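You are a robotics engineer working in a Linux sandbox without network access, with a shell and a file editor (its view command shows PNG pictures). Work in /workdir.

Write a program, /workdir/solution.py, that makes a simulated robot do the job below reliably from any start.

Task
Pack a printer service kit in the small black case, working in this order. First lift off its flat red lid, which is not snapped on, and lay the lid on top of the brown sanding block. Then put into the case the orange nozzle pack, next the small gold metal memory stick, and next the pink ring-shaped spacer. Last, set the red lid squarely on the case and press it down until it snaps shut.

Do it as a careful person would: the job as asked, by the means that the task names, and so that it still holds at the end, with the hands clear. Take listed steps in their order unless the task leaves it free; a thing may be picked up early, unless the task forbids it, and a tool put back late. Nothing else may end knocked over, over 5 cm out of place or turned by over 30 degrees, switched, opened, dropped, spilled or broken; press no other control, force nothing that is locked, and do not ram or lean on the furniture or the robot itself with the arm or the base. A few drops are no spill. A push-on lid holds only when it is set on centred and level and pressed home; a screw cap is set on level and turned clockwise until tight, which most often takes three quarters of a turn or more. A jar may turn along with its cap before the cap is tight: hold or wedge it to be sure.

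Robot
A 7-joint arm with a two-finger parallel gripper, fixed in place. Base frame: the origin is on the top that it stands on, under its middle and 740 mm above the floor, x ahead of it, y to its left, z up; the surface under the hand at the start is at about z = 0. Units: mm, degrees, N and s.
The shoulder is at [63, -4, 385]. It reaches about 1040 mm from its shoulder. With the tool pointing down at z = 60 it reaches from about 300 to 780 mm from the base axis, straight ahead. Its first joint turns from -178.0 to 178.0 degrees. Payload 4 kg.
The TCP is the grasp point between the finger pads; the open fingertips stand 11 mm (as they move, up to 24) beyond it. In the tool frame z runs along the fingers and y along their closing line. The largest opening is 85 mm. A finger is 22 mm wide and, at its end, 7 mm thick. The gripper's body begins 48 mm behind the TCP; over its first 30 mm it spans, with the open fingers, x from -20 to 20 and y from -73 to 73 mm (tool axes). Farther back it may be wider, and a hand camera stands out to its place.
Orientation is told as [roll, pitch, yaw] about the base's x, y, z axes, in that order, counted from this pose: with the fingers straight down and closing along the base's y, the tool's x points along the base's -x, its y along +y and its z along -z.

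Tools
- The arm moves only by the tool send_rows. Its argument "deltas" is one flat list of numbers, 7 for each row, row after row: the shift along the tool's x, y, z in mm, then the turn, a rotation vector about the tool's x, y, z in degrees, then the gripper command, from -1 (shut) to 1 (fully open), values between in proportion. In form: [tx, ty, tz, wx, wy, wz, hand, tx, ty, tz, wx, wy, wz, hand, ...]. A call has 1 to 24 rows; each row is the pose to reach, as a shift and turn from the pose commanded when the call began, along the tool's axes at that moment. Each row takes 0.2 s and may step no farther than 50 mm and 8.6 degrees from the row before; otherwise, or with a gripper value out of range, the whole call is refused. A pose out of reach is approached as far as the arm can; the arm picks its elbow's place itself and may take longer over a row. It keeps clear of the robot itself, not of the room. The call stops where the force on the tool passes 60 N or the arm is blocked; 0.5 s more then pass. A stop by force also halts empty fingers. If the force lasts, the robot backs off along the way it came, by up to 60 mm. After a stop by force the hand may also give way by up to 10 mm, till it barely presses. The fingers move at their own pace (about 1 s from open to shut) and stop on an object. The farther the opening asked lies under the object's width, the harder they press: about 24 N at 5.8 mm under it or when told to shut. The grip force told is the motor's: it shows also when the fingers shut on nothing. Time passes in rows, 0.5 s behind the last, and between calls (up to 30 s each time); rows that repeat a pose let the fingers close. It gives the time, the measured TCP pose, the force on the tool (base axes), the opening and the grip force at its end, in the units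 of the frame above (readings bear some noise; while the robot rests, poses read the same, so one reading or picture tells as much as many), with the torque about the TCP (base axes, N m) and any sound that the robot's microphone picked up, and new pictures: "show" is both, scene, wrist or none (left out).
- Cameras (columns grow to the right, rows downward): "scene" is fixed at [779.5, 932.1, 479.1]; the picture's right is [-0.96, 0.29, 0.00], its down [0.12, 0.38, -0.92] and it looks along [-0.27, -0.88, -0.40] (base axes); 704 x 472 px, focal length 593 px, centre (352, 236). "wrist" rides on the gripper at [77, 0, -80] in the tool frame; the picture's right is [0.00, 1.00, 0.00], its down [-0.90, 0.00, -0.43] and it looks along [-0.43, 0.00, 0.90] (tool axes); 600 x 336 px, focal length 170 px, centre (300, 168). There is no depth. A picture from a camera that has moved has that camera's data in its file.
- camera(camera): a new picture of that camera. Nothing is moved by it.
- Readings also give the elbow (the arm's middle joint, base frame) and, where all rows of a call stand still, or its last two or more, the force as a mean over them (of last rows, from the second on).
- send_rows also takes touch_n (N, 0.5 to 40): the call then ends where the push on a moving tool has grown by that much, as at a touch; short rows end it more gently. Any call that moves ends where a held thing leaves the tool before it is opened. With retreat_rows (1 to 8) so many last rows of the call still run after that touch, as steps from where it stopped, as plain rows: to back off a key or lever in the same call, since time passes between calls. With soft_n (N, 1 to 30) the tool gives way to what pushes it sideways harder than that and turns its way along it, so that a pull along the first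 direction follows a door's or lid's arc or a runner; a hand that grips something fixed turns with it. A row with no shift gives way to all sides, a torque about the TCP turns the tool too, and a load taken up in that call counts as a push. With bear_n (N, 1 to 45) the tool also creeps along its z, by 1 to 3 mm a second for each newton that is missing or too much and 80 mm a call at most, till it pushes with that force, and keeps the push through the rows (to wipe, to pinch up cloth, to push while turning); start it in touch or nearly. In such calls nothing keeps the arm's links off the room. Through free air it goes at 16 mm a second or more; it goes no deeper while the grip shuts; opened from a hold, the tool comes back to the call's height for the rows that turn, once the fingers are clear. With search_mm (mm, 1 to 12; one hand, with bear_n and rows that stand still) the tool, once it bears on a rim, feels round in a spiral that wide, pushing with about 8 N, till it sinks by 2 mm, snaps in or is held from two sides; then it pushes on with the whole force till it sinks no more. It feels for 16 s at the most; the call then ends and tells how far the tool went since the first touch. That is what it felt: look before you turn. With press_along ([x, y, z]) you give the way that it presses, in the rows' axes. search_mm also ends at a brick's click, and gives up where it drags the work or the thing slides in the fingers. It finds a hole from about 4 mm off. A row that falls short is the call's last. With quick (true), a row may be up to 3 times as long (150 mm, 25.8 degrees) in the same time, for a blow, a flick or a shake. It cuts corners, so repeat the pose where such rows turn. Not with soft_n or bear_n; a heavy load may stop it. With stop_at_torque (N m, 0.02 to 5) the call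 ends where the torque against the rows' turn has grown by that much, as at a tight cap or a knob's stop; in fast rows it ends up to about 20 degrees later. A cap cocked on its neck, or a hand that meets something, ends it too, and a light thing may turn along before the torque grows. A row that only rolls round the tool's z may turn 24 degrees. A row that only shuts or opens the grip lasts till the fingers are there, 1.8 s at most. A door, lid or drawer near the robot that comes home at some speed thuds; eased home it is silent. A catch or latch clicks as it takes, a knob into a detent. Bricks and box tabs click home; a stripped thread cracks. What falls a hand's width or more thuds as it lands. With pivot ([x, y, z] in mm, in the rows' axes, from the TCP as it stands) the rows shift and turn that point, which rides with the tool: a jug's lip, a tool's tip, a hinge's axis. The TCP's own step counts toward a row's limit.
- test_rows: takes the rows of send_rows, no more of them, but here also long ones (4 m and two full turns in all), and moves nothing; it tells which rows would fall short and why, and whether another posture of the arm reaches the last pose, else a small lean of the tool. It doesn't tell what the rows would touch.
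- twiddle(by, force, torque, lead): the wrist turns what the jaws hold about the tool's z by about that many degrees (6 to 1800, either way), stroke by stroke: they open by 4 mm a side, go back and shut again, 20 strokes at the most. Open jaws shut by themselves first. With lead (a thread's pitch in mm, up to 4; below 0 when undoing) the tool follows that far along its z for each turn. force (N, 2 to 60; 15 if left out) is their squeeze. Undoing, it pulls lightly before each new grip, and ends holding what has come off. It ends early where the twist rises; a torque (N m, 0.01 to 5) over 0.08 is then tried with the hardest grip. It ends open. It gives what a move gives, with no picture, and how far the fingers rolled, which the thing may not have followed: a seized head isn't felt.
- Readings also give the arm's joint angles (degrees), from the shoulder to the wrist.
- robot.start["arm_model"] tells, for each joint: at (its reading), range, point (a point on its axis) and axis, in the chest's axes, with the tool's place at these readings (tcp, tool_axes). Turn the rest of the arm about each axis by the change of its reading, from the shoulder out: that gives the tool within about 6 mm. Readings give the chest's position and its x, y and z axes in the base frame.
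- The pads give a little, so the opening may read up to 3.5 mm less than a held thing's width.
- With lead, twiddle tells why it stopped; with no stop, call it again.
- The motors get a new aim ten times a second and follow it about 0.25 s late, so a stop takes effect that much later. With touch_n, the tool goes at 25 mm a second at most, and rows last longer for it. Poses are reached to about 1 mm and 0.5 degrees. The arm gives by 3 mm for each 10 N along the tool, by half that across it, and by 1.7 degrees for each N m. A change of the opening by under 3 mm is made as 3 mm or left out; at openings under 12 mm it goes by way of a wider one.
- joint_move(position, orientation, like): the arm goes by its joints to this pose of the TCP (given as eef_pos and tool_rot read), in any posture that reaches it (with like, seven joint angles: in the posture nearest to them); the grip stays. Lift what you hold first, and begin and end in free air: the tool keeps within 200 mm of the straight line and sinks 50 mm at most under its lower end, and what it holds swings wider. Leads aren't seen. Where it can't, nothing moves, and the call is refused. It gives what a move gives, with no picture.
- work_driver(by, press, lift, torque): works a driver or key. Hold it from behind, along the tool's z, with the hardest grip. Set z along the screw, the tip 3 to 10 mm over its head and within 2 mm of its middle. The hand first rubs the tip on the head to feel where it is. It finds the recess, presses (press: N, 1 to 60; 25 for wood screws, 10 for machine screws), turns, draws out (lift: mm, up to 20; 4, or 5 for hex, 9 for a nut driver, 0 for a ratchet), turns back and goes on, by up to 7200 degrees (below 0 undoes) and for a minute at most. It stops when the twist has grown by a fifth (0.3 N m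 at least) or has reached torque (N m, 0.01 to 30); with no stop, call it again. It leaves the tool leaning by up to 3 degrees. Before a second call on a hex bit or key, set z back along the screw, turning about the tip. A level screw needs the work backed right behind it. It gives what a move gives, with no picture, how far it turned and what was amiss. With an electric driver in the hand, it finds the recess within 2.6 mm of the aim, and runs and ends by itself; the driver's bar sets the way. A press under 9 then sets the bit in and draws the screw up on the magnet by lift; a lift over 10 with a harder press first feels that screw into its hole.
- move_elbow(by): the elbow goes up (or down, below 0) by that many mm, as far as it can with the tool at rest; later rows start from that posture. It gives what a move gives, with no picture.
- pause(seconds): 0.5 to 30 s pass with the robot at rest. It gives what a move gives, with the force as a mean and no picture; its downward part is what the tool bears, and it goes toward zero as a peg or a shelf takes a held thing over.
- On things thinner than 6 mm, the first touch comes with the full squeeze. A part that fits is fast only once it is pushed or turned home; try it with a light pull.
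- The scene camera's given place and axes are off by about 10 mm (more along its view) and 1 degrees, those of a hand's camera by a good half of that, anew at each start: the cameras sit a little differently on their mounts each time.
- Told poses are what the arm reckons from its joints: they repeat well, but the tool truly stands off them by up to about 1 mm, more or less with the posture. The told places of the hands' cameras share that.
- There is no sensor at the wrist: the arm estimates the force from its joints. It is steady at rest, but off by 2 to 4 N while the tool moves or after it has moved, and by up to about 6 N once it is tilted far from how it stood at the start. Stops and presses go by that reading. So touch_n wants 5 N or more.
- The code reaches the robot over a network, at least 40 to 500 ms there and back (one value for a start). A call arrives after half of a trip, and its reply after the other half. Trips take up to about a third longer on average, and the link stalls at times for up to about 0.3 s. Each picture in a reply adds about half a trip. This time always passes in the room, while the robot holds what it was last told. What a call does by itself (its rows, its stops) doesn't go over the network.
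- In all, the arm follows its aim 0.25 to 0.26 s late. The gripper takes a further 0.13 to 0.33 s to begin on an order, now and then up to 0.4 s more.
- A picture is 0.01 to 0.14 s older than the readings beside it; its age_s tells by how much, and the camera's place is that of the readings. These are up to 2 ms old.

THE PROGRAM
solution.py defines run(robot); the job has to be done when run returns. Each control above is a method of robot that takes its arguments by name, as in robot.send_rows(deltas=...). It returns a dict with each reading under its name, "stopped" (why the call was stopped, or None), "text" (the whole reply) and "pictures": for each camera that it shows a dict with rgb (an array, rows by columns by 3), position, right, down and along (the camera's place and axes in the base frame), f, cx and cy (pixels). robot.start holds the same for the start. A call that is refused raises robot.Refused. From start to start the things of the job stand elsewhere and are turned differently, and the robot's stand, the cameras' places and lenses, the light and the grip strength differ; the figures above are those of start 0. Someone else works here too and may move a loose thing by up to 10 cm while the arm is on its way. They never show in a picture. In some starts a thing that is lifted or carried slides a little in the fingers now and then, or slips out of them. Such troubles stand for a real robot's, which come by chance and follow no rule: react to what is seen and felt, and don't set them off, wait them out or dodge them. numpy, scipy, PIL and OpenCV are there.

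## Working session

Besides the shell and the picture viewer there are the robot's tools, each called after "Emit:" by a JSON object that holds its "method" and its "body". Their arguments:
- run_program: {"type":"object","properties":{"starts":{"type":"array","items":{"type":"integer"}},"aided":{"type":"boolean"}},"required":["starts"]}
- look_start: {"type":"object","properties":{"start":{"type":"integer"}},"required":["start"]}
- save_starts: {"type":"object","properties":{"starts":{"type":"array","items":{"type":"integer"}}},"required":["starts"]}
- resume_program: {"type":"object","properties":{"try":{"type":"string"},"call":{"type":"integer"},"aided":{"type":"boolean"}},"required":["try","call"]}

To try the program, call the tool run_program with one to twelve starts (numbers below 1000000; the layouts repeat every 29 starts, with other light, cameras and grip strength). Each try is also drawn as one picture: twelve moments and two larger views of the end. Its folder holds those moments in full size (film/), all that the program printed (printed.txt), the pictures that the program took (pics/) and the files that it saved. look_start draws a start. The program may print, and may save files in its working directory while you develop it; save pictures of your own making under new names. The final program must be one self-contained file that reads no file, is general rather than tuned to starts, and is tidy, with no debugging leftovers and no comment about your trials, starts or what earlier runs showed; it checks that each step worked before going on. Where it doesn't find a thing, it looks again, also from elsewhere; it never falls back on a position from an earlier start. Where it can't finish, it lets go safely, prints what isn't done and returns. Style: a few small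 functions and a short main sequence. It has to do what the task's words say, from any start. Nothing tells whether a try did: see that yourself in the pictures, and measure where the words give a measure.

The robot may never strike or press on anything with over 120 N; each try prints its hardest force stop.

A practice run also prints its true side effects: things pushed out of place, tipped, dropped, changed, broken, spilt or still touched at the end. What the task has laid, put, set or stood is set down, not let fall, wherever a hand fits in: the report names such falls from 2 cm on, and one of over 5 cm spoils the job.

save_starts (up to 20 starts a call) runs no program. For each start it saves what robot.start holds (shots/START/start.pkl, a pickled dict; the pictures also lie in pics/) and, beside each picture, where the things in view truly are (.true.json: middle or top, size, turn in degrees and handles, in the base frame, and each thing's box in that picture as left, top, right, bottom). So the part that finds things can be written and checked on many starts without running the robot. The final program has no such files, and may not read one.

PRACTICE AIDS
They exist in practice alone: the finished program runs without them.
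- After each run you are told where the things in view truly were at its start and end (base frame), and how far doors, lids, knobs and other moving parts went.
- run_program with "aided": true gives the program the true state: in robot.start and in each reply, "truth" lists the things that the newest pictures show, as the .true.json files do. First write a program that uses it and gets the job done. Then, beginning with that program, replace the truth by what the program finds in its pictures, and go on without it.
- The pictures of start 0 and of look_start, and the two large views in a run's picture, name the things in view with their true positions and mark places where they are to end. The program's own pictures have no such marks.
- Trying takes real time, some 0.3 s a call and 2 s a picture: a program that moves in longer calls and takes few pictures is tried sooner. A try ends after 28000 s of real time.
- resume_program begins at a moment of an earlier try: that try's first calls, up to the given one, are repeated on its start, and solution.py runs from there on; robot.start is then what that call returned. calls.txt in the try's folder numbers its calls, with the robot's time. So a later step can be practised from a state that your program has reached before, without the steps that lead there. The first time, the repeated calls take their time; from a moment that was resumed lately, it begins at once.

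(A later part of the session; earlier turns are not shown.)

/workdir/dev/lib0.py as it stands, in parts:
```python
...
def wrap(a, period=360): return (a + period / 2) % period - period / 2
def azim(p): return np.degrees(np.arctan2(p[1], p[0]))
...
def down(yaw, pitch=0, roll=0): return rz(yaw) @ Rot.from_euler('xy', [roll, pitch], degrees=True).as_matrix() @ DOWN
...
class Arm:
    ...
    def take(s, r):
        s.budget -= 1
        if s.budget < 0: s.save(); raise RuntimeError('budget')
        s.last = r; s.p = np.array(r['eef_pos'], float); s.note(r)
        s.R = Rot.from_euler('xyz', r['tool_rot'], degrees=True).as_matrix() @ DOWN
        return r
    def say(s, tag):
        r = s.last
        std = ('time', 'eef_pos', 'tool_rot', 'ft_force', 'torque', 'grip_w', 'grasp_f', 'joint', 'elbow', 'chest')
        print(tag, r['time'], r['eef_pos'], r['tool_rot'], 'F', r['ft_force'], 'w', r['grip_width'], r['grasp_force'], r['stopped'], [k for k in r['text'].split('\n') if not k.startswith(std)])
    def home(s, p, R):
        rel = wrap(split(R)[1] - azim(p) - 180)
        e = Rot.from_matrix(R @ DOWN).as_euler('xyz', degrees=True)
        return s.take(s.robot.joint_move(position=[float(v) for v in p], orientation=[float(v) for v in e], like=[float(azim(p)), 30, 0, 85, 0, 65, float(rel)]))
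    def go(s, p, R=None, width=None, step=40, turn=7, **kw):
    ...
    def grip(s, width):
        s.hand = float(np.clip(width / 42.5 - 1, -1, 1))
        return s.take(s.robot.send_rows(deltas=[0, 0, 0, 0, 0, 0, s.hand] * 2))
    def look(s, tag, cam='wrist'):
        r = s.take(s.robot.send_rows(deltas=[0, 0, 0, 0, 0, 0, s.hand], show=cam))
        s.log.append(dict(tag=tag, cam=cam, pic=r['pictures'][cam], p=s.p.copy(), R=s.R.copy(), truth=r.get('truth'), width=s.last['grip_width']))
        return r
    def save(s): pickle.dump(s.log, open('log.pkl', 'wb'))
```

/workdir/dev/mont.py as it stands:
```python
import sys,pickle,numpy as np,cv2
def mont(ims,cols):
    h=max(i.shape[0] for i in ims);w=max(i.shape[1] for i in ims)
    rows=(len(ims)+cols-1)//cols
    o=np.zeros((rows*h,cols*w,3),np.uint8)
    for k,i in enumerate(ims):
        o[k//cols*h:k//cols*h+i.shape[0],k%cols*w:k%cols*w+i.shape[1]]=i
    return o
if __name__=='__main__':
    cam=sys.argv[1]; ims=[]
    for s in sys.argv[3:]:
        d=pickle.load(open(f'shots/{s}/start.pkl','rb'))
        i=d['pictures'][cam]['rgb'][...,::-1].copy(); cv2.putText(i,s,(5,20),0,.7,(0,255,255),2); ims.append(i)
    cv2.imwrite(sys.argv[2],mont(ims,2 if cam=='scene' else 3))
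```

View /workdir/dev/m1.png

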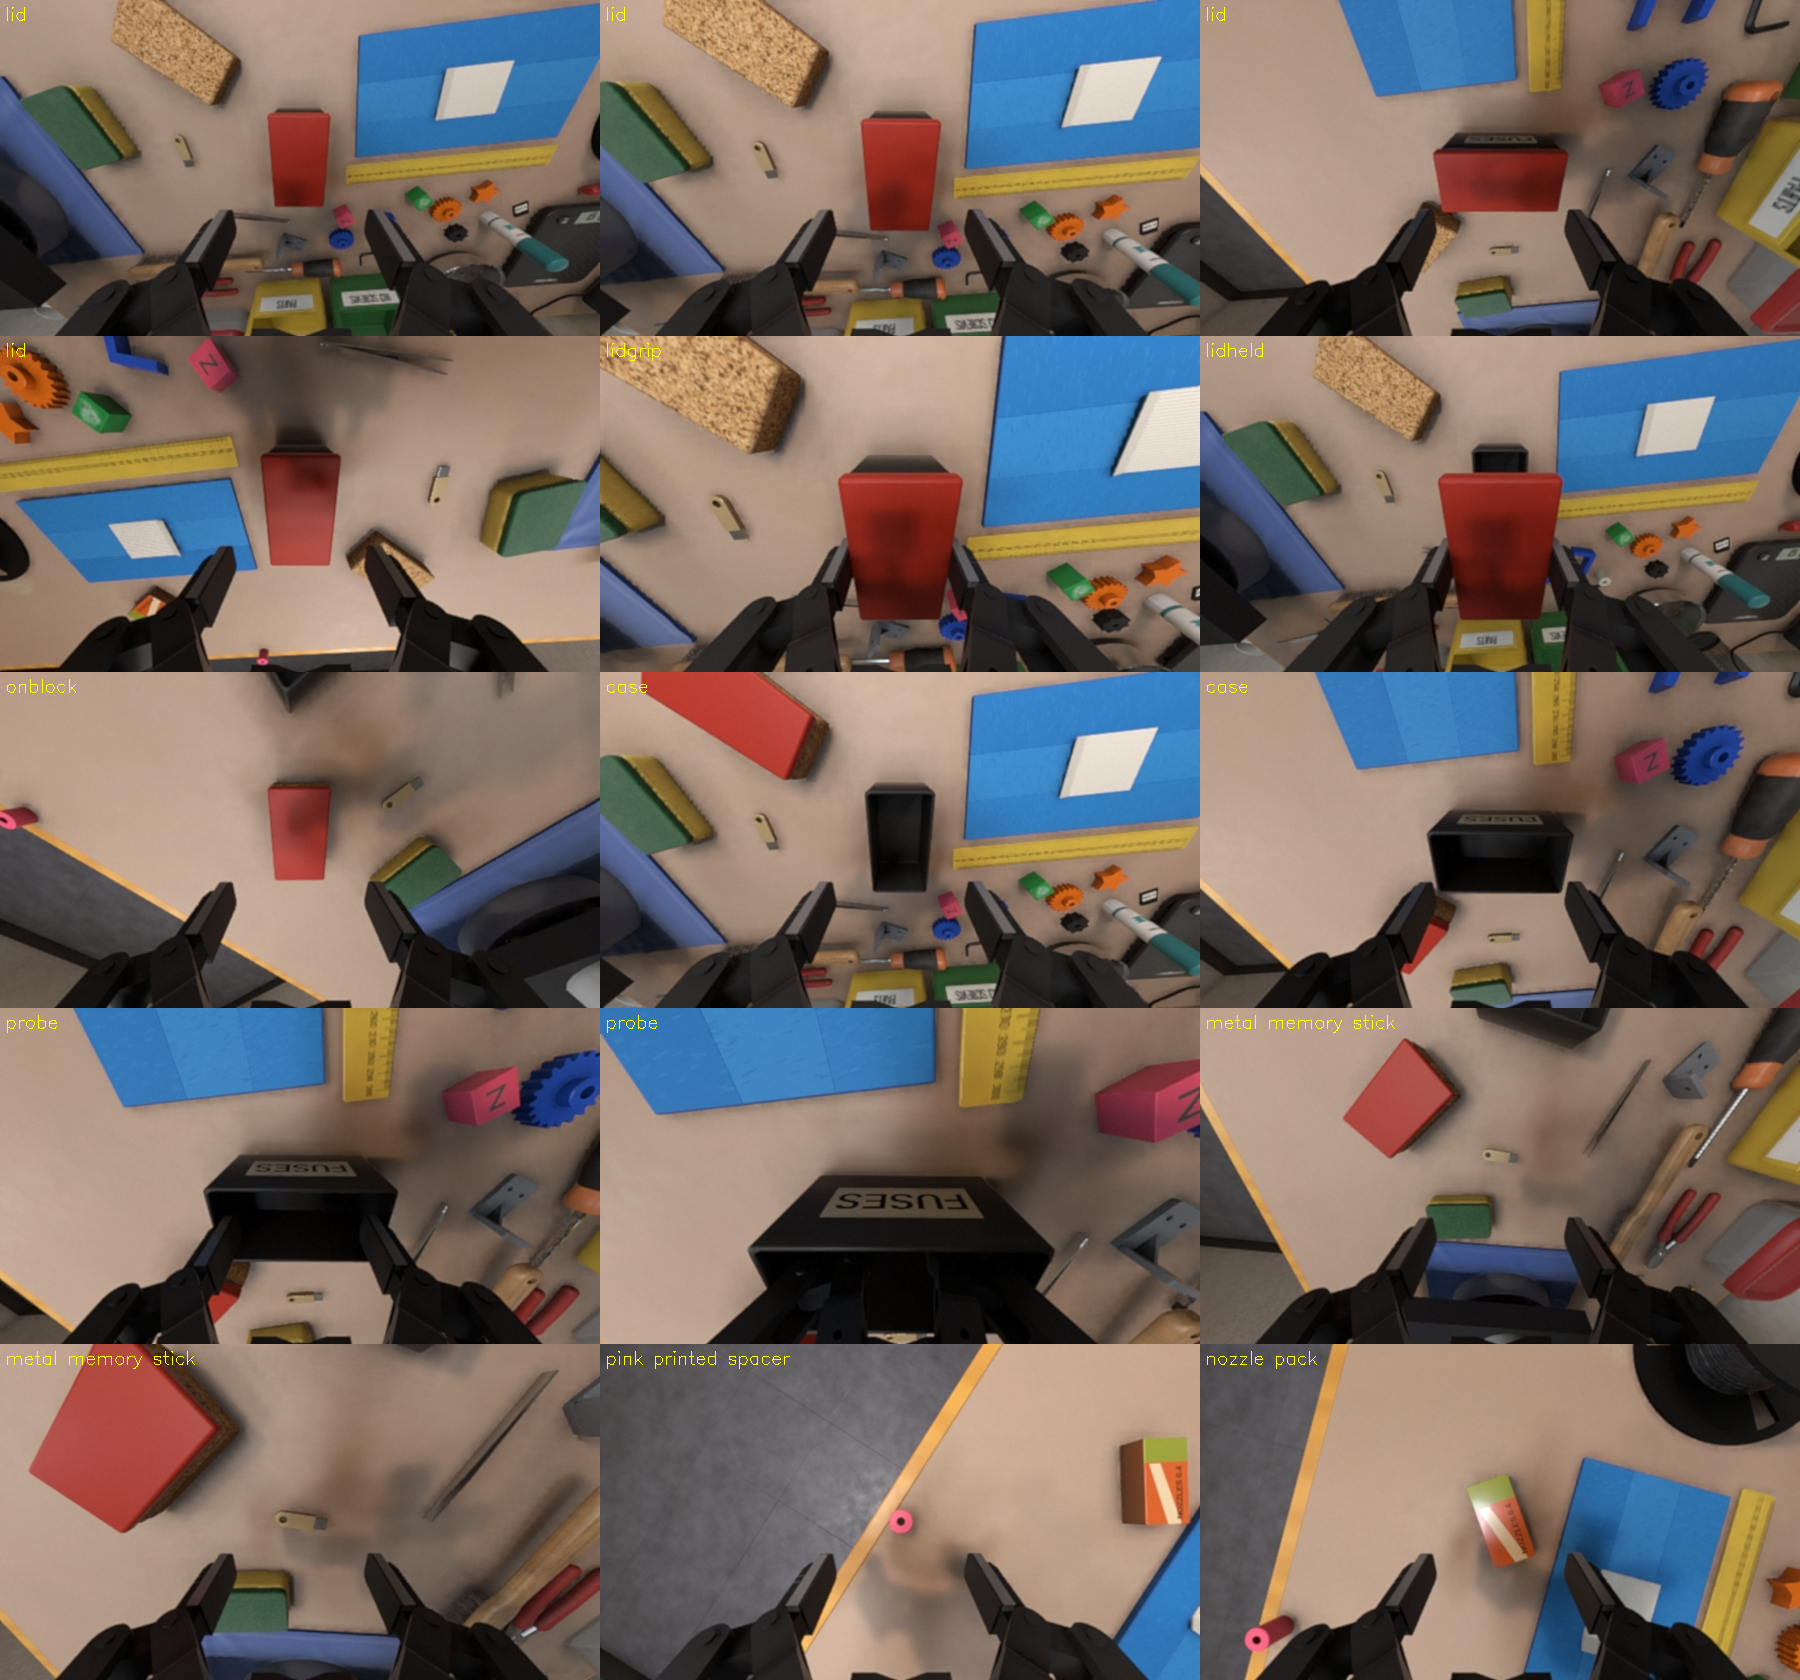

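View /workdir/dev/m2.png

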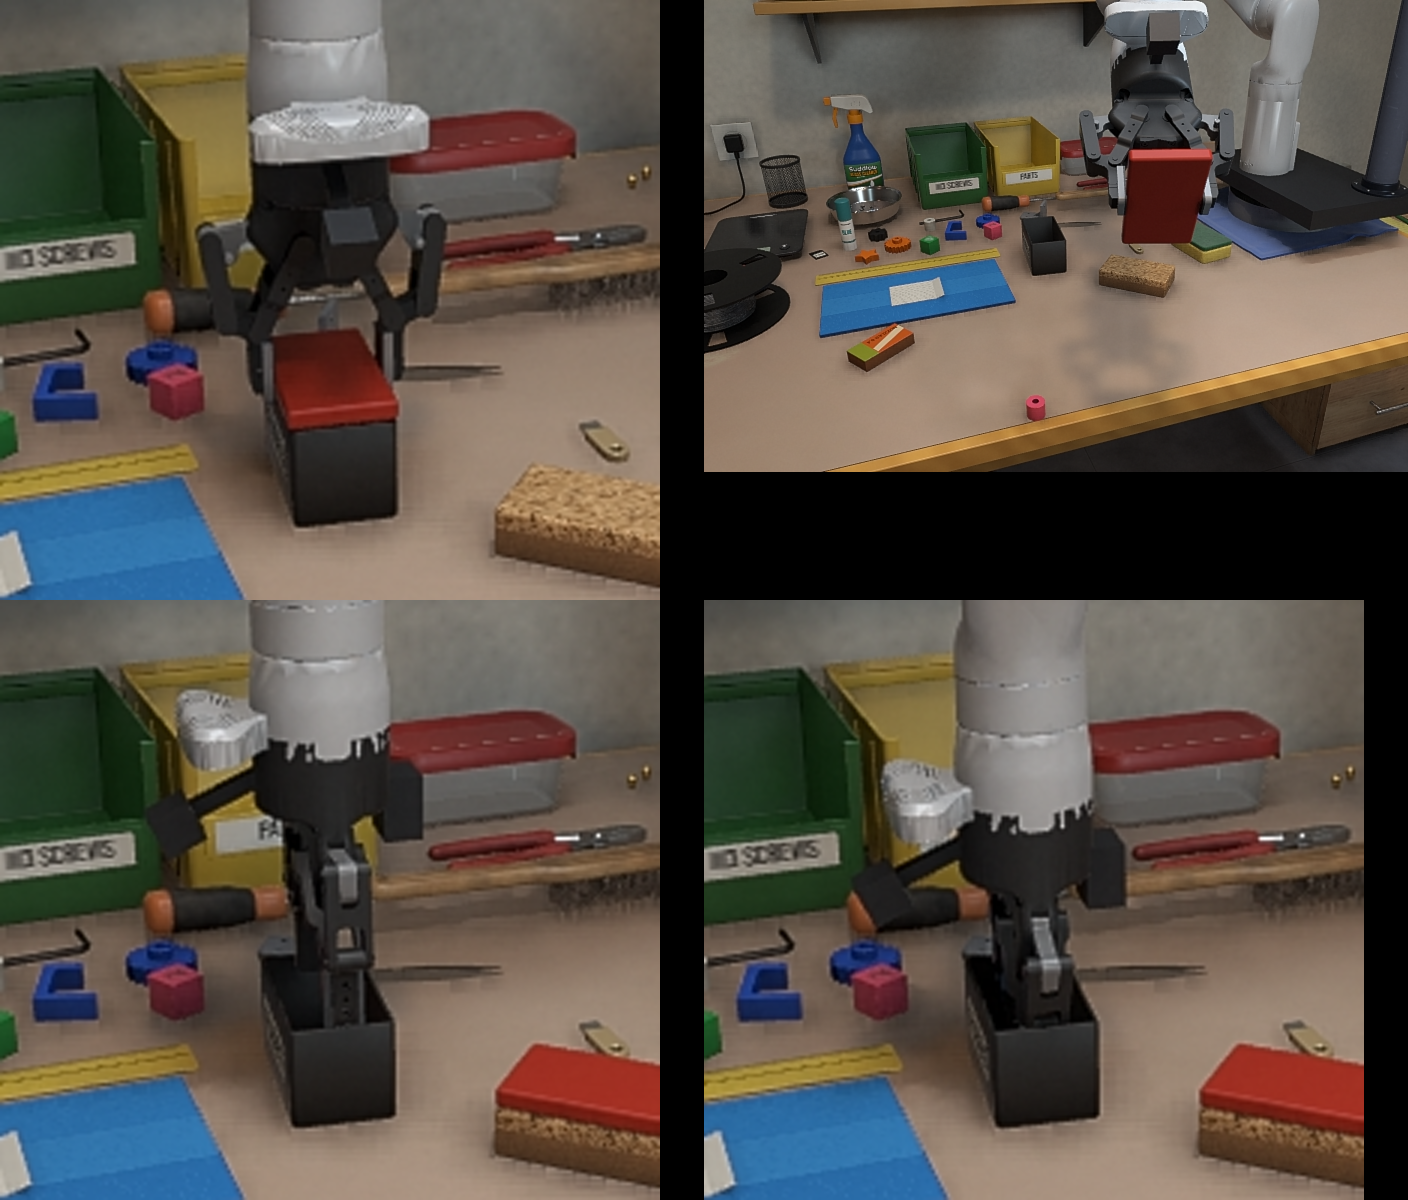

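```bash
cd /workdir && cat >> dev/lib0.py <<'E'
def tool(heading, lean=0): return down(heading - 180, lean)
def ext(w): return np.sqrt(57.5 ** 2 - (w / 2 - 5.5) ** 2) - 33
def unit(a): return np.array([np.cos(np.radians(a)), np.sin(np.radians(a)), 0])
def out(yaw, p): return azim(p) + wrap(yaw - azim(p), 180)
Z = np.array([0, 0, 1.])
E
sed -i 's/r\[.stopped.\], \[k for/(r["stopped"] or "")[:30], [k[:150] for/; s/.elbow., .chest.)/"elbow", "chest", "stopped in", "mean force")/' dev/lib0.py
cat > dev/e2.py <<'E'
def run(robot):
    a = Arm(robot, 160)
    try: body(a)
    finally: a.save()
def get(a, n):
    t = a.truth[n]; return np.array(t['centre'], float), t['yaw']
def body(a):
    c, y = get(a, 'fuse case lid'); h = out(y, c)
    a.home([*c[:2], 280], tool(azim(c)))
    print(a.robot.test_rows(deltas=[-270., 0, 230, 0, 0, 0, 1, 400, 0, 230, 0, 0, 0, 1]))
    a.go(c + 60 * Z, tool(h)); a.go([*c[:2], 63 + ext(62)], step=15); a.grip(0); a.go(c + 70 * Z)
    b, y = get(a, 'sanding block'); hb = out(y, b)
    a.go([*b[:2], 130], tool(hb)); a.go([*b[:2], 60]); a.go([*b[:2], 45], touch_n=5, step=2); a.say('lid down'); a.grip(80); a.go([*b[:2], 150])
    p, y = get(a, 'nozzle pack'); hp = out(y, p); lam = 45; al = 45
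    R = tool(hp, lam); tip = p * [1, 1, 0] + unit(hp) * (-40 + 8) + 10 * Z; g = tip - R[:, 2] * ext(40)
    a.go(g + 120 * Z, R, width=60); a.look('pack'); a.go(g - R[:, 2] * 40); a.go(g, step=8, touch_n=8); a.say('at pack'); a.grip(0); a.say('grip'); a.look('packgrip')
    rel = a.R.T @ (p * [1, 1, 0] + unit(hp) * 40 - a.p)
    a.go(g + 140 * Z, step=25); a.say('lifted')
    cs, y = get(a, 'fuse case'); hc = out(y, cs); R = tool(hc, lam - al)
    q = cs * [1, 1, 0] + unit(hc) * 33.5 + 3 * Z - R @ rel
    a.go([*q[:2], 170], R); a.look('packheld'); a.look('packheld', 'scene'); print('target', q)
    a.go(q + 12 * Z, step=15); a.look('packin'); a.go(q - 3 * Z, step=2, touch_n=5); a.say('pack down'); a.look('packdown'); a.look('packdown', 'scene')
    a.grip(50); a.say('released'); a.go(a.p + 50 * Z); a.look('packrel'); print(a.truth['nozzle pack'], a.truth['fuse case'])
    s, y = get(a, 'metal memory stick'); hs = out(y, s)
    a.go([*s[:2], 140], tool(hs), width=35); a.go([*s[:2], 35]); a.go([*s[:2], 20], step=2, touch_n=5); a.say('table')
    a.go(a.p + 2 * Z); a.grip(0); a.say('stick'); a.go([*s[:2], 130]); a.look('stickheld')
    q = cs * [1, 1, 0] - unit(hc) * 18
    a.go(q + 120 * Z, tool(hc)); a.look('stickover'); a.go(q + 55 * Z, step=15); a.go(q + 40 * Z, step=2, touch_n=5); a.say('stick down'); a.grip(21); a.say('rel'); a.go(q + 130 * Z); a.look('stickrel')
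    s, y = get(a, 'pink printed spacer'); hs = azim(s)
    a.go([*s[:2], 130], tool(hs), width=45); a.go([*s[:2], 8 + ext(22)], step=15); a.grip(0); a.say('spacer'); a.go([*s[:2], 130]); a.look('spacerheld')
    q = cs * [1, 1, 0] + unit(hc) * 20
    a.go(q + 120 * Z, tool(out(hc + 90, cs))); a.look('spover'); a.go(q + 62 * Z, step=15); a.go(q + 45 * Z, step=2, touch_n=5); a.say('sp down'); a.grip(27); a.say('rel'); a.go(q + 130 * Z); a.look('sprel')
    a.go([*b[:2], 130], tool(hb), width=85); a.look('lid'); c, y = get(a, 'fuse case lid')
    a.go([*c[:2], 32 + ext(62)], tool(out(y, c)), step=15); a.grip(0); a.go([*c[:2], 130]); a.look('lid2')
    cs, y = get(a, 'fuse case')
    a.go([*cs[:2], 120], tool(out(y, cs))); a.go([*cs[:2], 90]); a.go([*cs[:2], 75], touch_n=5, step=2); a.say('lid on'); a.look('lidon'); print(a.truth['fuse case lid'])
    a.grip(80); a.go([*cs[:2], 115]); a.grip(30); a.go([*cs[:2], 85], touch_n=5, step=2); a.say('touch lid')
    for f in (10, 20, 30, 40):
        a.take(a.robot.send_rows(deltas=[0, 0, 0, 0, 0, 0, a.hand] * 8, bear_n=f)); a.say(f'bear {f}'); a.look('bear'); print(a.truth['fuse case lid'])
    a.go([*cs[:2], 200]); a.look('end', 'scene')
E
cat dev/lib0.py dev/e2.py > solution.py; python3 -c "import solution"
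```

```text
(no output)
```

Emit:
{"method": "run_program", "body": {"starts": [0], "aided": true}}

```text
start 0: the program ran to its end; ended at 143 s after 79 calls; force stops 1, the hardest at 60 N; side effects: none; picture: runs/005_start0/film.png
truly, at the start (base frame, mm): fuse case lid middle [525.0, 41.0, 67.0], turned 84.0 degrees; sanding block middle [407.0, 170.0, 15.0], turned 138.0 degrees; nozzle pack middle [810.0, 228.0, 9.0], turned 35.0 degrees; fuse case middle [525.0, 40.0, 30.0], turned 84.0 degrees; metal memory stick middle [355.0, 53.0, 3.0], turned -91.0 degrees; pink printed spacer middle [647.0, 414.0, 10.0], turned -1.0 degrees; sponge middle [250.0, 100.0, 16.0]
truly, at the end (base frame, mm): fuse case lid middle [529.0, 42.0, 66.0], turned 84.0 degrees; sanding block middle [408.0, 171.0, 15.0], turned 138.0 degrees; fuse case middle [529.0, 42.0, 30.0], turned 84.0 degrees; pink printed cube middle [588.0, -88.0, 13.0], turned 116.0 degrees; steel tweezers middle [434.0, -80.0, 4.0], turned 166.0 degrees; tweezer leaf middle [437.0, -86.0, 4.0], turned to -0.0 degrees (shut 0.0, open 4.0); grey printed bracket middle [490.0, -152.0, 18.0], turned -32.0 degrees; blue printed gear middle [585.0, -150.0, 10.0], turned 79.0 degrees; green printed cube middle [710.0, -65.0, 13.0], turned -143.0 degrees; blue printed hook middle [651.0, -123.0, 8.0], turned -106.0 degrees; stuck first layer middle [750.0, 90.0, 9.0], turned 180.0 degrees; spare build plate middle [750.0, 90.0, 3.0], turned 180.0 degrees; ruler middle [750.0, -15.0, 2.0], turned 180.0 degrees; cross screwdriver middle [480.0, -220.0, 15.0], turned -178.0 degrees; white printed spacer middle [698.0, -166.0, 10.0], turned 42.0 degrees; sponge middle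 [250.0, 100.0, 16.0]
truly, parts that move: tweezer leaf turns from 0 (shut) to 4 (open) degrees: -0 at the start, -0 to -0 on the way, -0 at the end
le 62.6 [354.6, 52.8, 23.2] [-0.1, 0.0, -91.0] F [-1.3, -2.2, 2.6] w 35.3 0.0 stopped in row 8: the force on ['stops so far: 1, the hardest at 60 N']
stick 65.3 [355.1, 53.5, 24.5] [-0.1, 0.0, -90.9] F [-0.7, -1.5, 1.3] w 16.1 23.9  ['stops so far: 1, the hardest at 60 N']
stick down 74.3 [522.5, 21.6, 46.6] [0.1, 0.1, -95.9] F [-0.3, -1.5, 3.3] w 16.1 23.6 stopped in row 7: the force on ['stops so far: 1, the hardest at 60 N']
rel 75.8 [522.5, 21.6, 46.5] [0.1, 0.1, -95.9] F [-0.2, -1.6, 2.4] w 21.3 0.1  ['stops so far: 1, the hardest at 60 N']
spacer 86.7 [646.9, 413.9, 32.2] [0.3, -0.1, -147.6] F [0.5, -1.3, 1.2] w 22.0 23.9  ['stops so far: 1, the hardest at 60 N']
sp down 96.6 [526.1, 60.1, 54.4] [0.1, 0.0, 174.4] F [1.1, -1.4, 2.0] w 21.3 23.5 stopped in row 7: the force on ['stops so far: 1, the hardest at 60 N']
rel 97.9 [526.0, 60.1, 54.3] [0.1, 0.0, 174.4] F [1.1, -1.5, 1.1] w 27.3 0.0  ['stops so far: 1, the hardest at 60 N']
lid on 117.0 [524.5, 39.8, 82.5] [0.0, 0.0, -95.9] F [-1.1, -0.1, 2.4] w 61.9 23.5 stopped in row 7: the force on ['stops so far: 1, the hardest at 60 N']
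{'name': 'fuse case lid', 'centre': [525.0, 41.0, 67.0], 'size': [112.0, 62.0, 12.0], 'yaw': 84.0, 'tilt': 0, 'foot_top_z': [61.0, 73.0]}
touch lid 125.6 [523.5, 39.9, 96.6] [0.0, 0.1, -95.9] F [-1.8, -0.7, 3.2] w 30.4 0.1 stopped in row 11: the force o ['stops so far: 1, the hardest at 60 N']
bear 10 127.9 [524.2, 39.9, 96.1] [0.0, 0.0, -95.9] F [-3.6, -0.9, 9.4] w 30.8 0.6  ['stops so far: 1, the hardest at 60 N']
{'name': 'fuse case lid', 'centre': [525.0, 41.0, 67.0], 'size': [112.0, 62.0, 12.0], 'yaw': 84.0, 'tilt': 0, 'foot_top_z': [61.0, 73.0]}
bear 20 131.7 [525.5, 40.1, 95.1] [0.2, 0.0, -96.1] F [-3.6, -2.4, 20.3] w 31.5 1.9  ['heard: snap', 'stops so far: 1, the hardest at 60 N']
{'name': 'fuse case lid', 'centre': [527.0, 41.0, 66.0], 'size': [112.0, 62.0, 12.0], 'yaw': 84.0, 'tilt': 0, 'foot_top_z': [60.0, 72.0]}
bear 30 134.4 [525.1, 40.1, 95.6] [0.2, 0.0, -96.1] F [1.2, -1.6, 1.6] w 28.3 0.1 stopped in row 2: the held thi ['stops so far: 1, the hardest at 60 N']
{'name': 'fuse case lid', 'centre': [527.0, 41.0, 66.0], 'size': [112.0, 62.0, 12.0], 'yaw': 84.0, 'tilt': 0, 'foot_top_z': [60.0, 72.0]}
bear 40 138.2 [528.5, 40.4, 94.0] [0.4, -0.1, -96.0] F [-4.2, -3.1, 36.8] w 38.1 4.9  ['stops so far: 1, the hardest at 60 N']
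{'name': 'fuse case lid', 'centre': [529.0, 41.0, 66.0], 'size': [112.0, 62.0, 12.0], 'yaw': 84.0, 'tilt': 0, 'foot_top_z': [60.0, 72.0]}
```

```bash
cd /workdir && cut -c1-260 runs/005_start0/printed.txt | head -12; cat > dev/show.py <<'E'
import pickle,sys,cv2
sys.path.insert(0,'dev')
from mont import mont
L=pickle.load(open(sys.argv[1]+'/log.pkl','rb'))
ims=[]
for e in L:
    if e['tag'] in sys.argv[2:]:
        i=e['pic']['rgb'][...,::-1].copy()
        if e['cam']=='scene': i=cv2.resize(i[150:290,215:465],(600,336),interpolation=cv2.INTER_CUBIC)
        cv2.putText(i,e['tag'],(5,20),0,.6,(0,255,255),1); ims.append(i)
cv2.imwrite('dev/m1.png',mont(ims,3))
E
python3 dev/show.py runs/005_start0 packgrip packheld packdown packrel stickover spover sprel
```

```text
{'stopped': None, 'text': 'would fall short: row 1, 2 (row 1: joint 4 at its end (1 is at the shoulder); short by 46.0 mm and 0.0 degrees; no clear posture reaches the last pose from here)', 'would fall short': 'row 1, 2 (row 1: joint 4 at its end (1 is at the
lid down 22.7 [407.6, 170.5, 65.5] [0.0, 0.0, 138.1] F [-0.7, -1.7, 6.9] w 0.0 9.8 stopped in row 1: the force on ['stops so far: 1, the hardest at 60 N']
at pack 35.9 [769.8, 200.6, 25.3] [0.1, 44.9, -145.0] F [1.4, -1.0, 1.1] w 59.8 0.0  ['stops so far: 1, the hardest at 60 N']
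grip 37.8 [769.7, 200.3, 25.3] [0.2, 44.9, -145.0] F [1.4, -1.3, 1.5] w 39.5 24.2  ['stops so far: 1, the hardest at 60 N']
lifted 40.7 [770.6, 200.4, 165.6] [0.1, 44.9, -145.0] F [-0.1, -2.5, 0.7] w 39.5 24.1  ['stops so far: 1, the hardest at 60 N']
target [522.56654191  28.51476231  83.63369594]
pack down 51.2 [522.7, 28.6, 84.9] [0.0, 0.0, -96.0] F [-0.7, -2.2, 2.7] w 39.5 23.8 stopped in row 8: the force on ['stops so far: 1, the hardest at 60 N']
released 54.9 [522.8, 28.6, 84.9] [0.0, 0.1, -96.0] F [-0.7, -2.2, 2.4] w 50.4 0.0  ['stops so far: 1, the hardest at 60 N']
{'name': 'nozzle pack', 'centre': [526.0, 38.0, 13.0], 'size': [80.0, 40.0, 18.0], 'yaw': 85.0, 'tilt': 0, 'foot_top_z': [4.0, 22.0]} {'name': 'fuse case', 'centre': [524.0, 40.0, 30.0], 'size': [110.0, 60.0, 60.0], 'yaw': 84.0, 'tilt': 0, 'foot_top_z': [0.0, 
table 62.6 [354.6, 52.8, 23.2] [-0.1, 0.0, -91.0] F [-1.3, -2.2, 2.6] w 35.3 0.0 stopped in row 8: the force on ['stops so far: 1, the hardest at 60 N']
stick 65.3 [355.1, 53.5, 24.5] [-0.1, 0.0, -90.9] F [-0.7, -1.5, 1.3] w 16.1 23.9  ['stops so far: 1, the hardest at 60 N']
stick down 74.3 [522.5, 21.6, 46.6] [0.1, 0.1, -95.9] F [-0.3, -1.5, 3.3] w 16.1 23.6 stopped in row 7: the force on ['stops so far: 1, the hardest at 60 N']
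```

View /workdir/dev/m1.png

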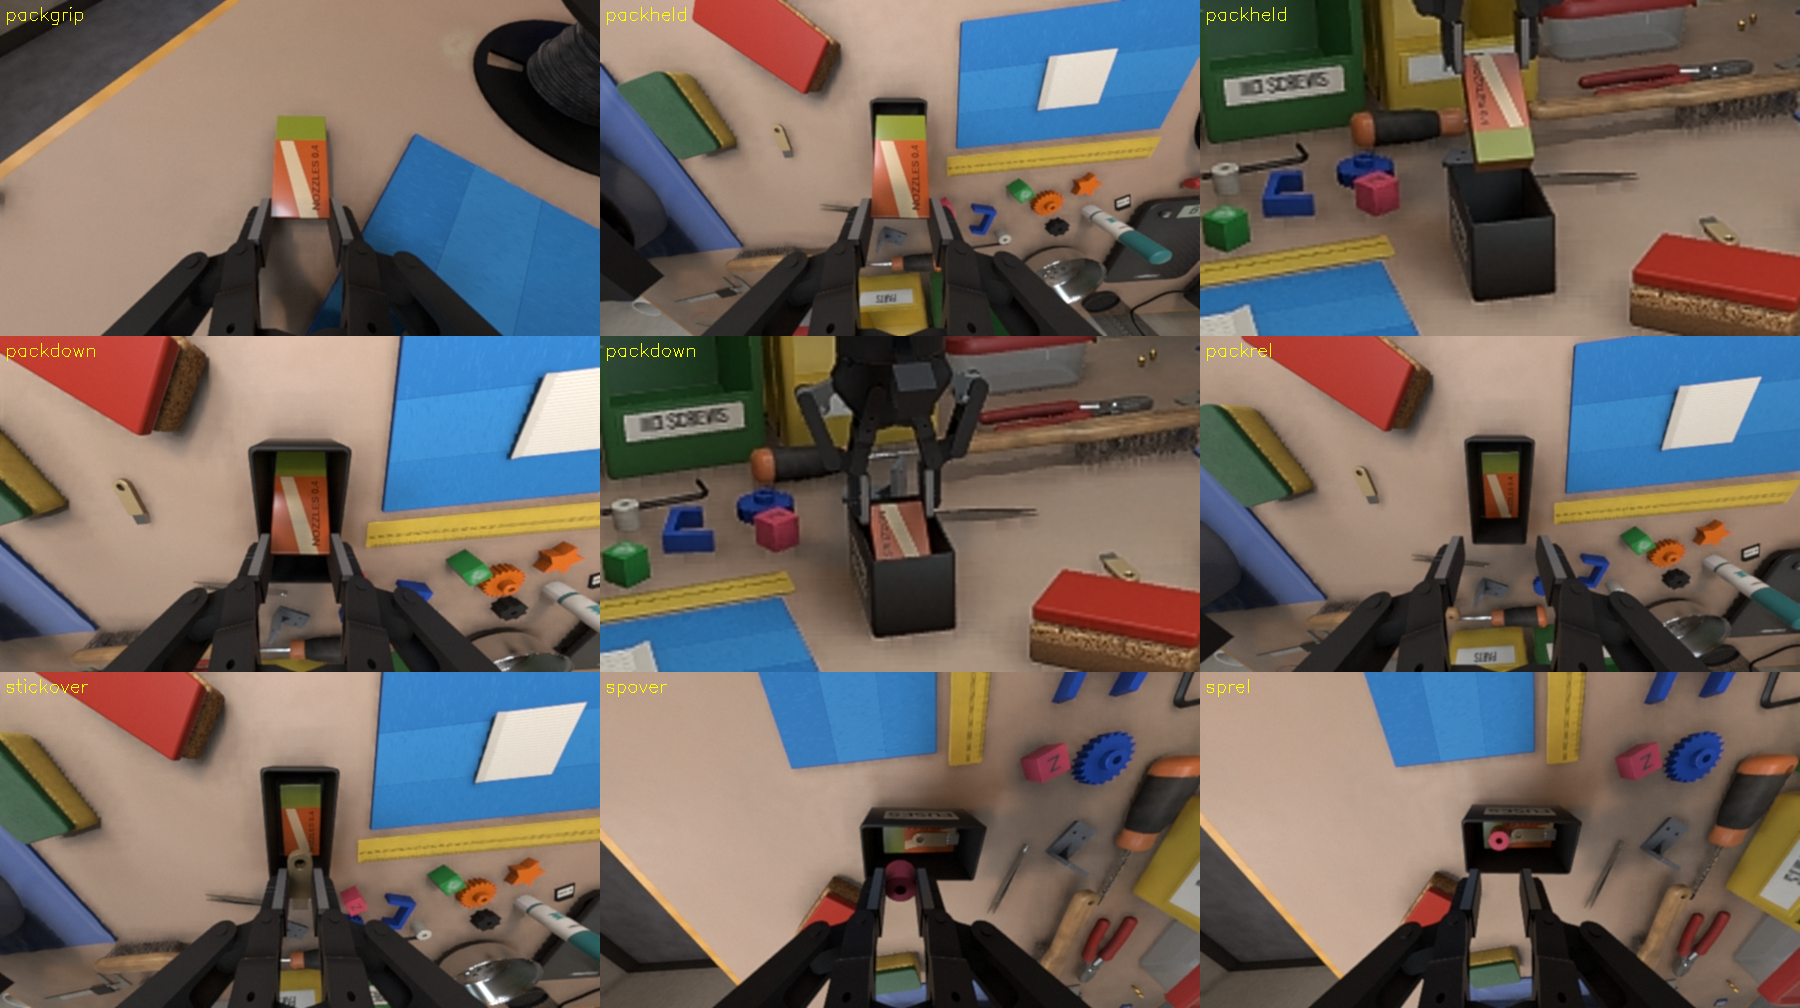

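```bash
cd /workdir && head -12 runs/005_start0/calls.txt; ls runs/005_start0/film; head -1 runs/005_start0/printed.txt | cut -c200-700; python3 - <<'E'
import cv2,glob,sys
sys.path.insert(0,'dev')
from mont import mont
f=sorted(glob.glob('runs/005_start0/film/*'))[:3]
cv2.imwrite('dev/m1.png',mont([cv2.resize(cv2.imread(x),None,fx=.7,fy=.7) for x in f],3))
E
```

```text
1 7.6 s joint_move
2 7.8 s test_rows
3 10.9 s send_rows
4 12.4 s send_rows
5 14.8 s send_rows
6 15.9 s send_rows
7 20.2 s send_rows
8 21.8 s send_rows
9 22.7 s send_rows
10 25.4 s send_rows
11 26.9 s send_rows
12 31.2 s send_rows
00_0s.png
01_15s.png
02_31s.png
03_44s.png
04_51s.png
05_59s.png
06_76s.png
07_88s.png
08_100s.png
09_114s.png
10_135s.png
11_143s.png
all short': 'row 1, 2 (row 1: joint 4 at its end (1 is at the shoulder); short by 46.0 mm and 0.0 degrees; no clear posture reaches the last pose from here)', 'truth': [{'name': 'fuse case lid', 'centre': [525.0, 41.0, 67.0], 'size': [112.0, 62.0, 12.0], 'yaw': 84.0, 'tilt': 0, 'foot_top_z': [61.0, 73.0]}, {'name': 'sanding block', 'centre': [407.0, 170.0, 15.0], 'size': [110.0, 62.0, 30.0], 'yaw': 138.0, 'tilt': 0, 'foot_top_z': [0.0, 30.0]}, {'name': 'nozzle pack', 'centre': [810.0, 228.0, 9.0]
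```

View /workdir/dev/m1.png

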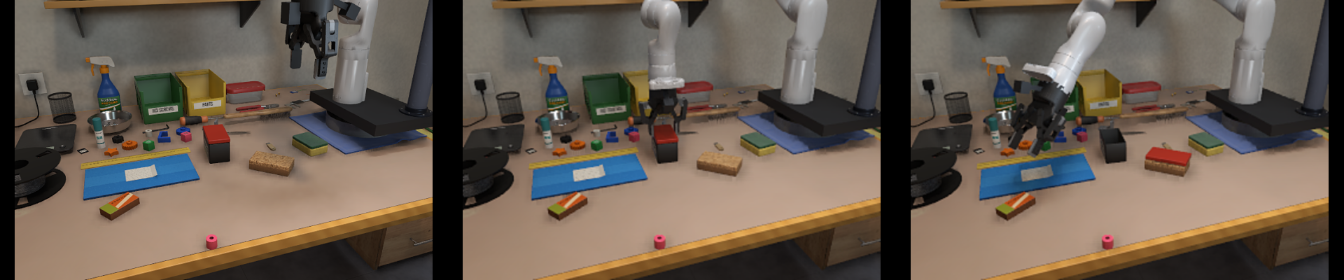

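```bash
cd /workdir && cat > dev/e3.py <<'E'
def run(robot):
    a = Arm(robot, 30); a.hand = -1
    a.say('start'); a.look('a'); print([t for t in a.last['truth'] if 'lid' in t['name']])
    b = np.array([407, 170., 15])
    a.go([*b[:2], 130], tool(out(138, b))); a.say('over'); a.look('a'); print([t for t in a.last['truth'] if 'lid' in t['name']])
    a.go([*b[:2], 60]); a.say('down'); print(a.last['text']); a.look('a'); print([t for t in a.last['truth'] if 'lid' in t['name']])
    a.save()
E
cat dev/lib0.py dev/e3.py > solution.py
```

```text
(no output)
```

Emit:
{"method": "resume_program", "body": {"try": "runs/005_start0", "call": 6, "aided": true}}

```text
start 0: the program ran to its end; ended at 26 s after 5 calls; force stops 0; side effects: fuse case/cap is still touched; picture: runs/006_start0/film.png
truly, at the start (base frame, mm): fuse case lid middle [525.0, 41.0, 67.0], turned 84.0 degrees; sanding block middle [407.0, 170.0, 15.0], turned 138.0 degrees; nozzle pack middle [810.0, 228.0, 9.0], turned 35.0 degrees; fuse case middle [525.0, 40.0, 30.0], turned 84.0 degrees; metal memory stick middle [355.0, 53.0, 3.0], turned -91.0 degrees; pink printed spacer middle [647.0, 414.0, 10.0], turned -1.0 degrees; sponge middle [250.0, 100.0, 16.0]
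truly, at the end (base frame, mm): fuse case lid middle [408.0, 174.0, 36.0], turned -42.0 degrees; sanding block middle [409.0, 172.0, 15.0], turned 138.0 degrees; nozzle pack middle [810.0, 228.0, 9.0], turned 35.0 degrees; fuse case middle [524.0, 40.0, 30.0], turned 84.0 degrees; metal memory stick middle [355.0, 53.0, 3.0], turned -91.0 degrees; pink printed spacer middle [647.0, 414.0, 10.0], turned -1.0 degrees; sponge middle [250.0, 100.0, 16.0]; steel tweezers middle [434.0, -80.0, 4.0], turned 166.0 degrees; tweezer leaf middle [437.0, -86.0, 4.0], turned to -0.0 degrees (shut 0.0, open 4.0); pink printed cube middle [588.0, -88.0, 13.0], turned 116.0 degrees; grey printed bracket middle [490.0, -152.0, 18.0], turned -32.0 degrees; stuck first layer middle [750.0, 90.0, 9.0], turned 180.0 degrees; spare build plate middle [750.0, 90.0, 3.0], turned 180.0 degrees; wire brush middle [300.0, -168.0, 20.0], turned -179.0 degrees; blue printed gear middle [585.0, -150.0, 10.0], turned 79.0 degrees; green printed cube middle [710.0, -65.0, 13.0], turned -143.0 degrees
truly, parts that move: tweezer leaf turns from 0 (shut) to 4 (open) degrees: -0 at the start, -0 to -0 on the way, -0 at the end
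start 15.9 [525.2, 41.1, 136.9] [-0.1, -0.1, -96.2] F [-0.2, -3.5, 0.4] w 61.9 23.6  []
[{'name': 'fuse case lid', 'centre': [526.0, 41.0, 123.0], 'size': [112.0, 62.0, 12.0], 'yaw': 84.0, 'tilt': 0, 'foot_top_z': [117.0, 129.0]}]
over 21.2 [407.3, 169.8, 130.9] [-0.1, 0.1, 138.1] F [1.0, -2.1, 2.6] w 61.9 23.4  []
[{'name': 'fuse case lid', 'centre': [407.0, 171.0, 114.0], 'size': [112.0, 62.0, 12.0], 'yaw': -42.0, 'tilt': 0, 'foot_top_z': [108.0, 120.0]}]
down 23.4 [406.9, 170.3, 59.8] [0.0, 0.0, 138.2] F [-2.1, -4.9, 23.7] w 59.1 15.2  []
time: 23.4
eef_pos: [406.9, 170.3, 59.8]
tool_rot: [0.0, 0.0, 138.2]
ft_force: [-2.1, -4.9, 23.7]
torque: [-1.04, 0.87, 0.15]
grip_width: 59.1
grasp_force: 15.2
joint angles: [31.8, 46.8, 8.2, 118.8, -22.3, 15.8, -46.5]
elbow: [324.1, 157.0, 672.1]
joints allow a turn about the tool's z of: [170.0, -310.0]
chest position: [-0.1, -0.0, 384.7]
chest axes: [[1.0, 0.0, 0.0], [0.0, 1.0, 0.0], [0.0, 0.0, 1.0]]
[{'name': 'fuse case lid', 'centre': [408.0, 174.0, 36.0], 'size': [112.0, 62.0, 12.0], 'yaw': -42.0, 'tilt': 0, 'foot_top_z': [30.0, 42.0]}]
```

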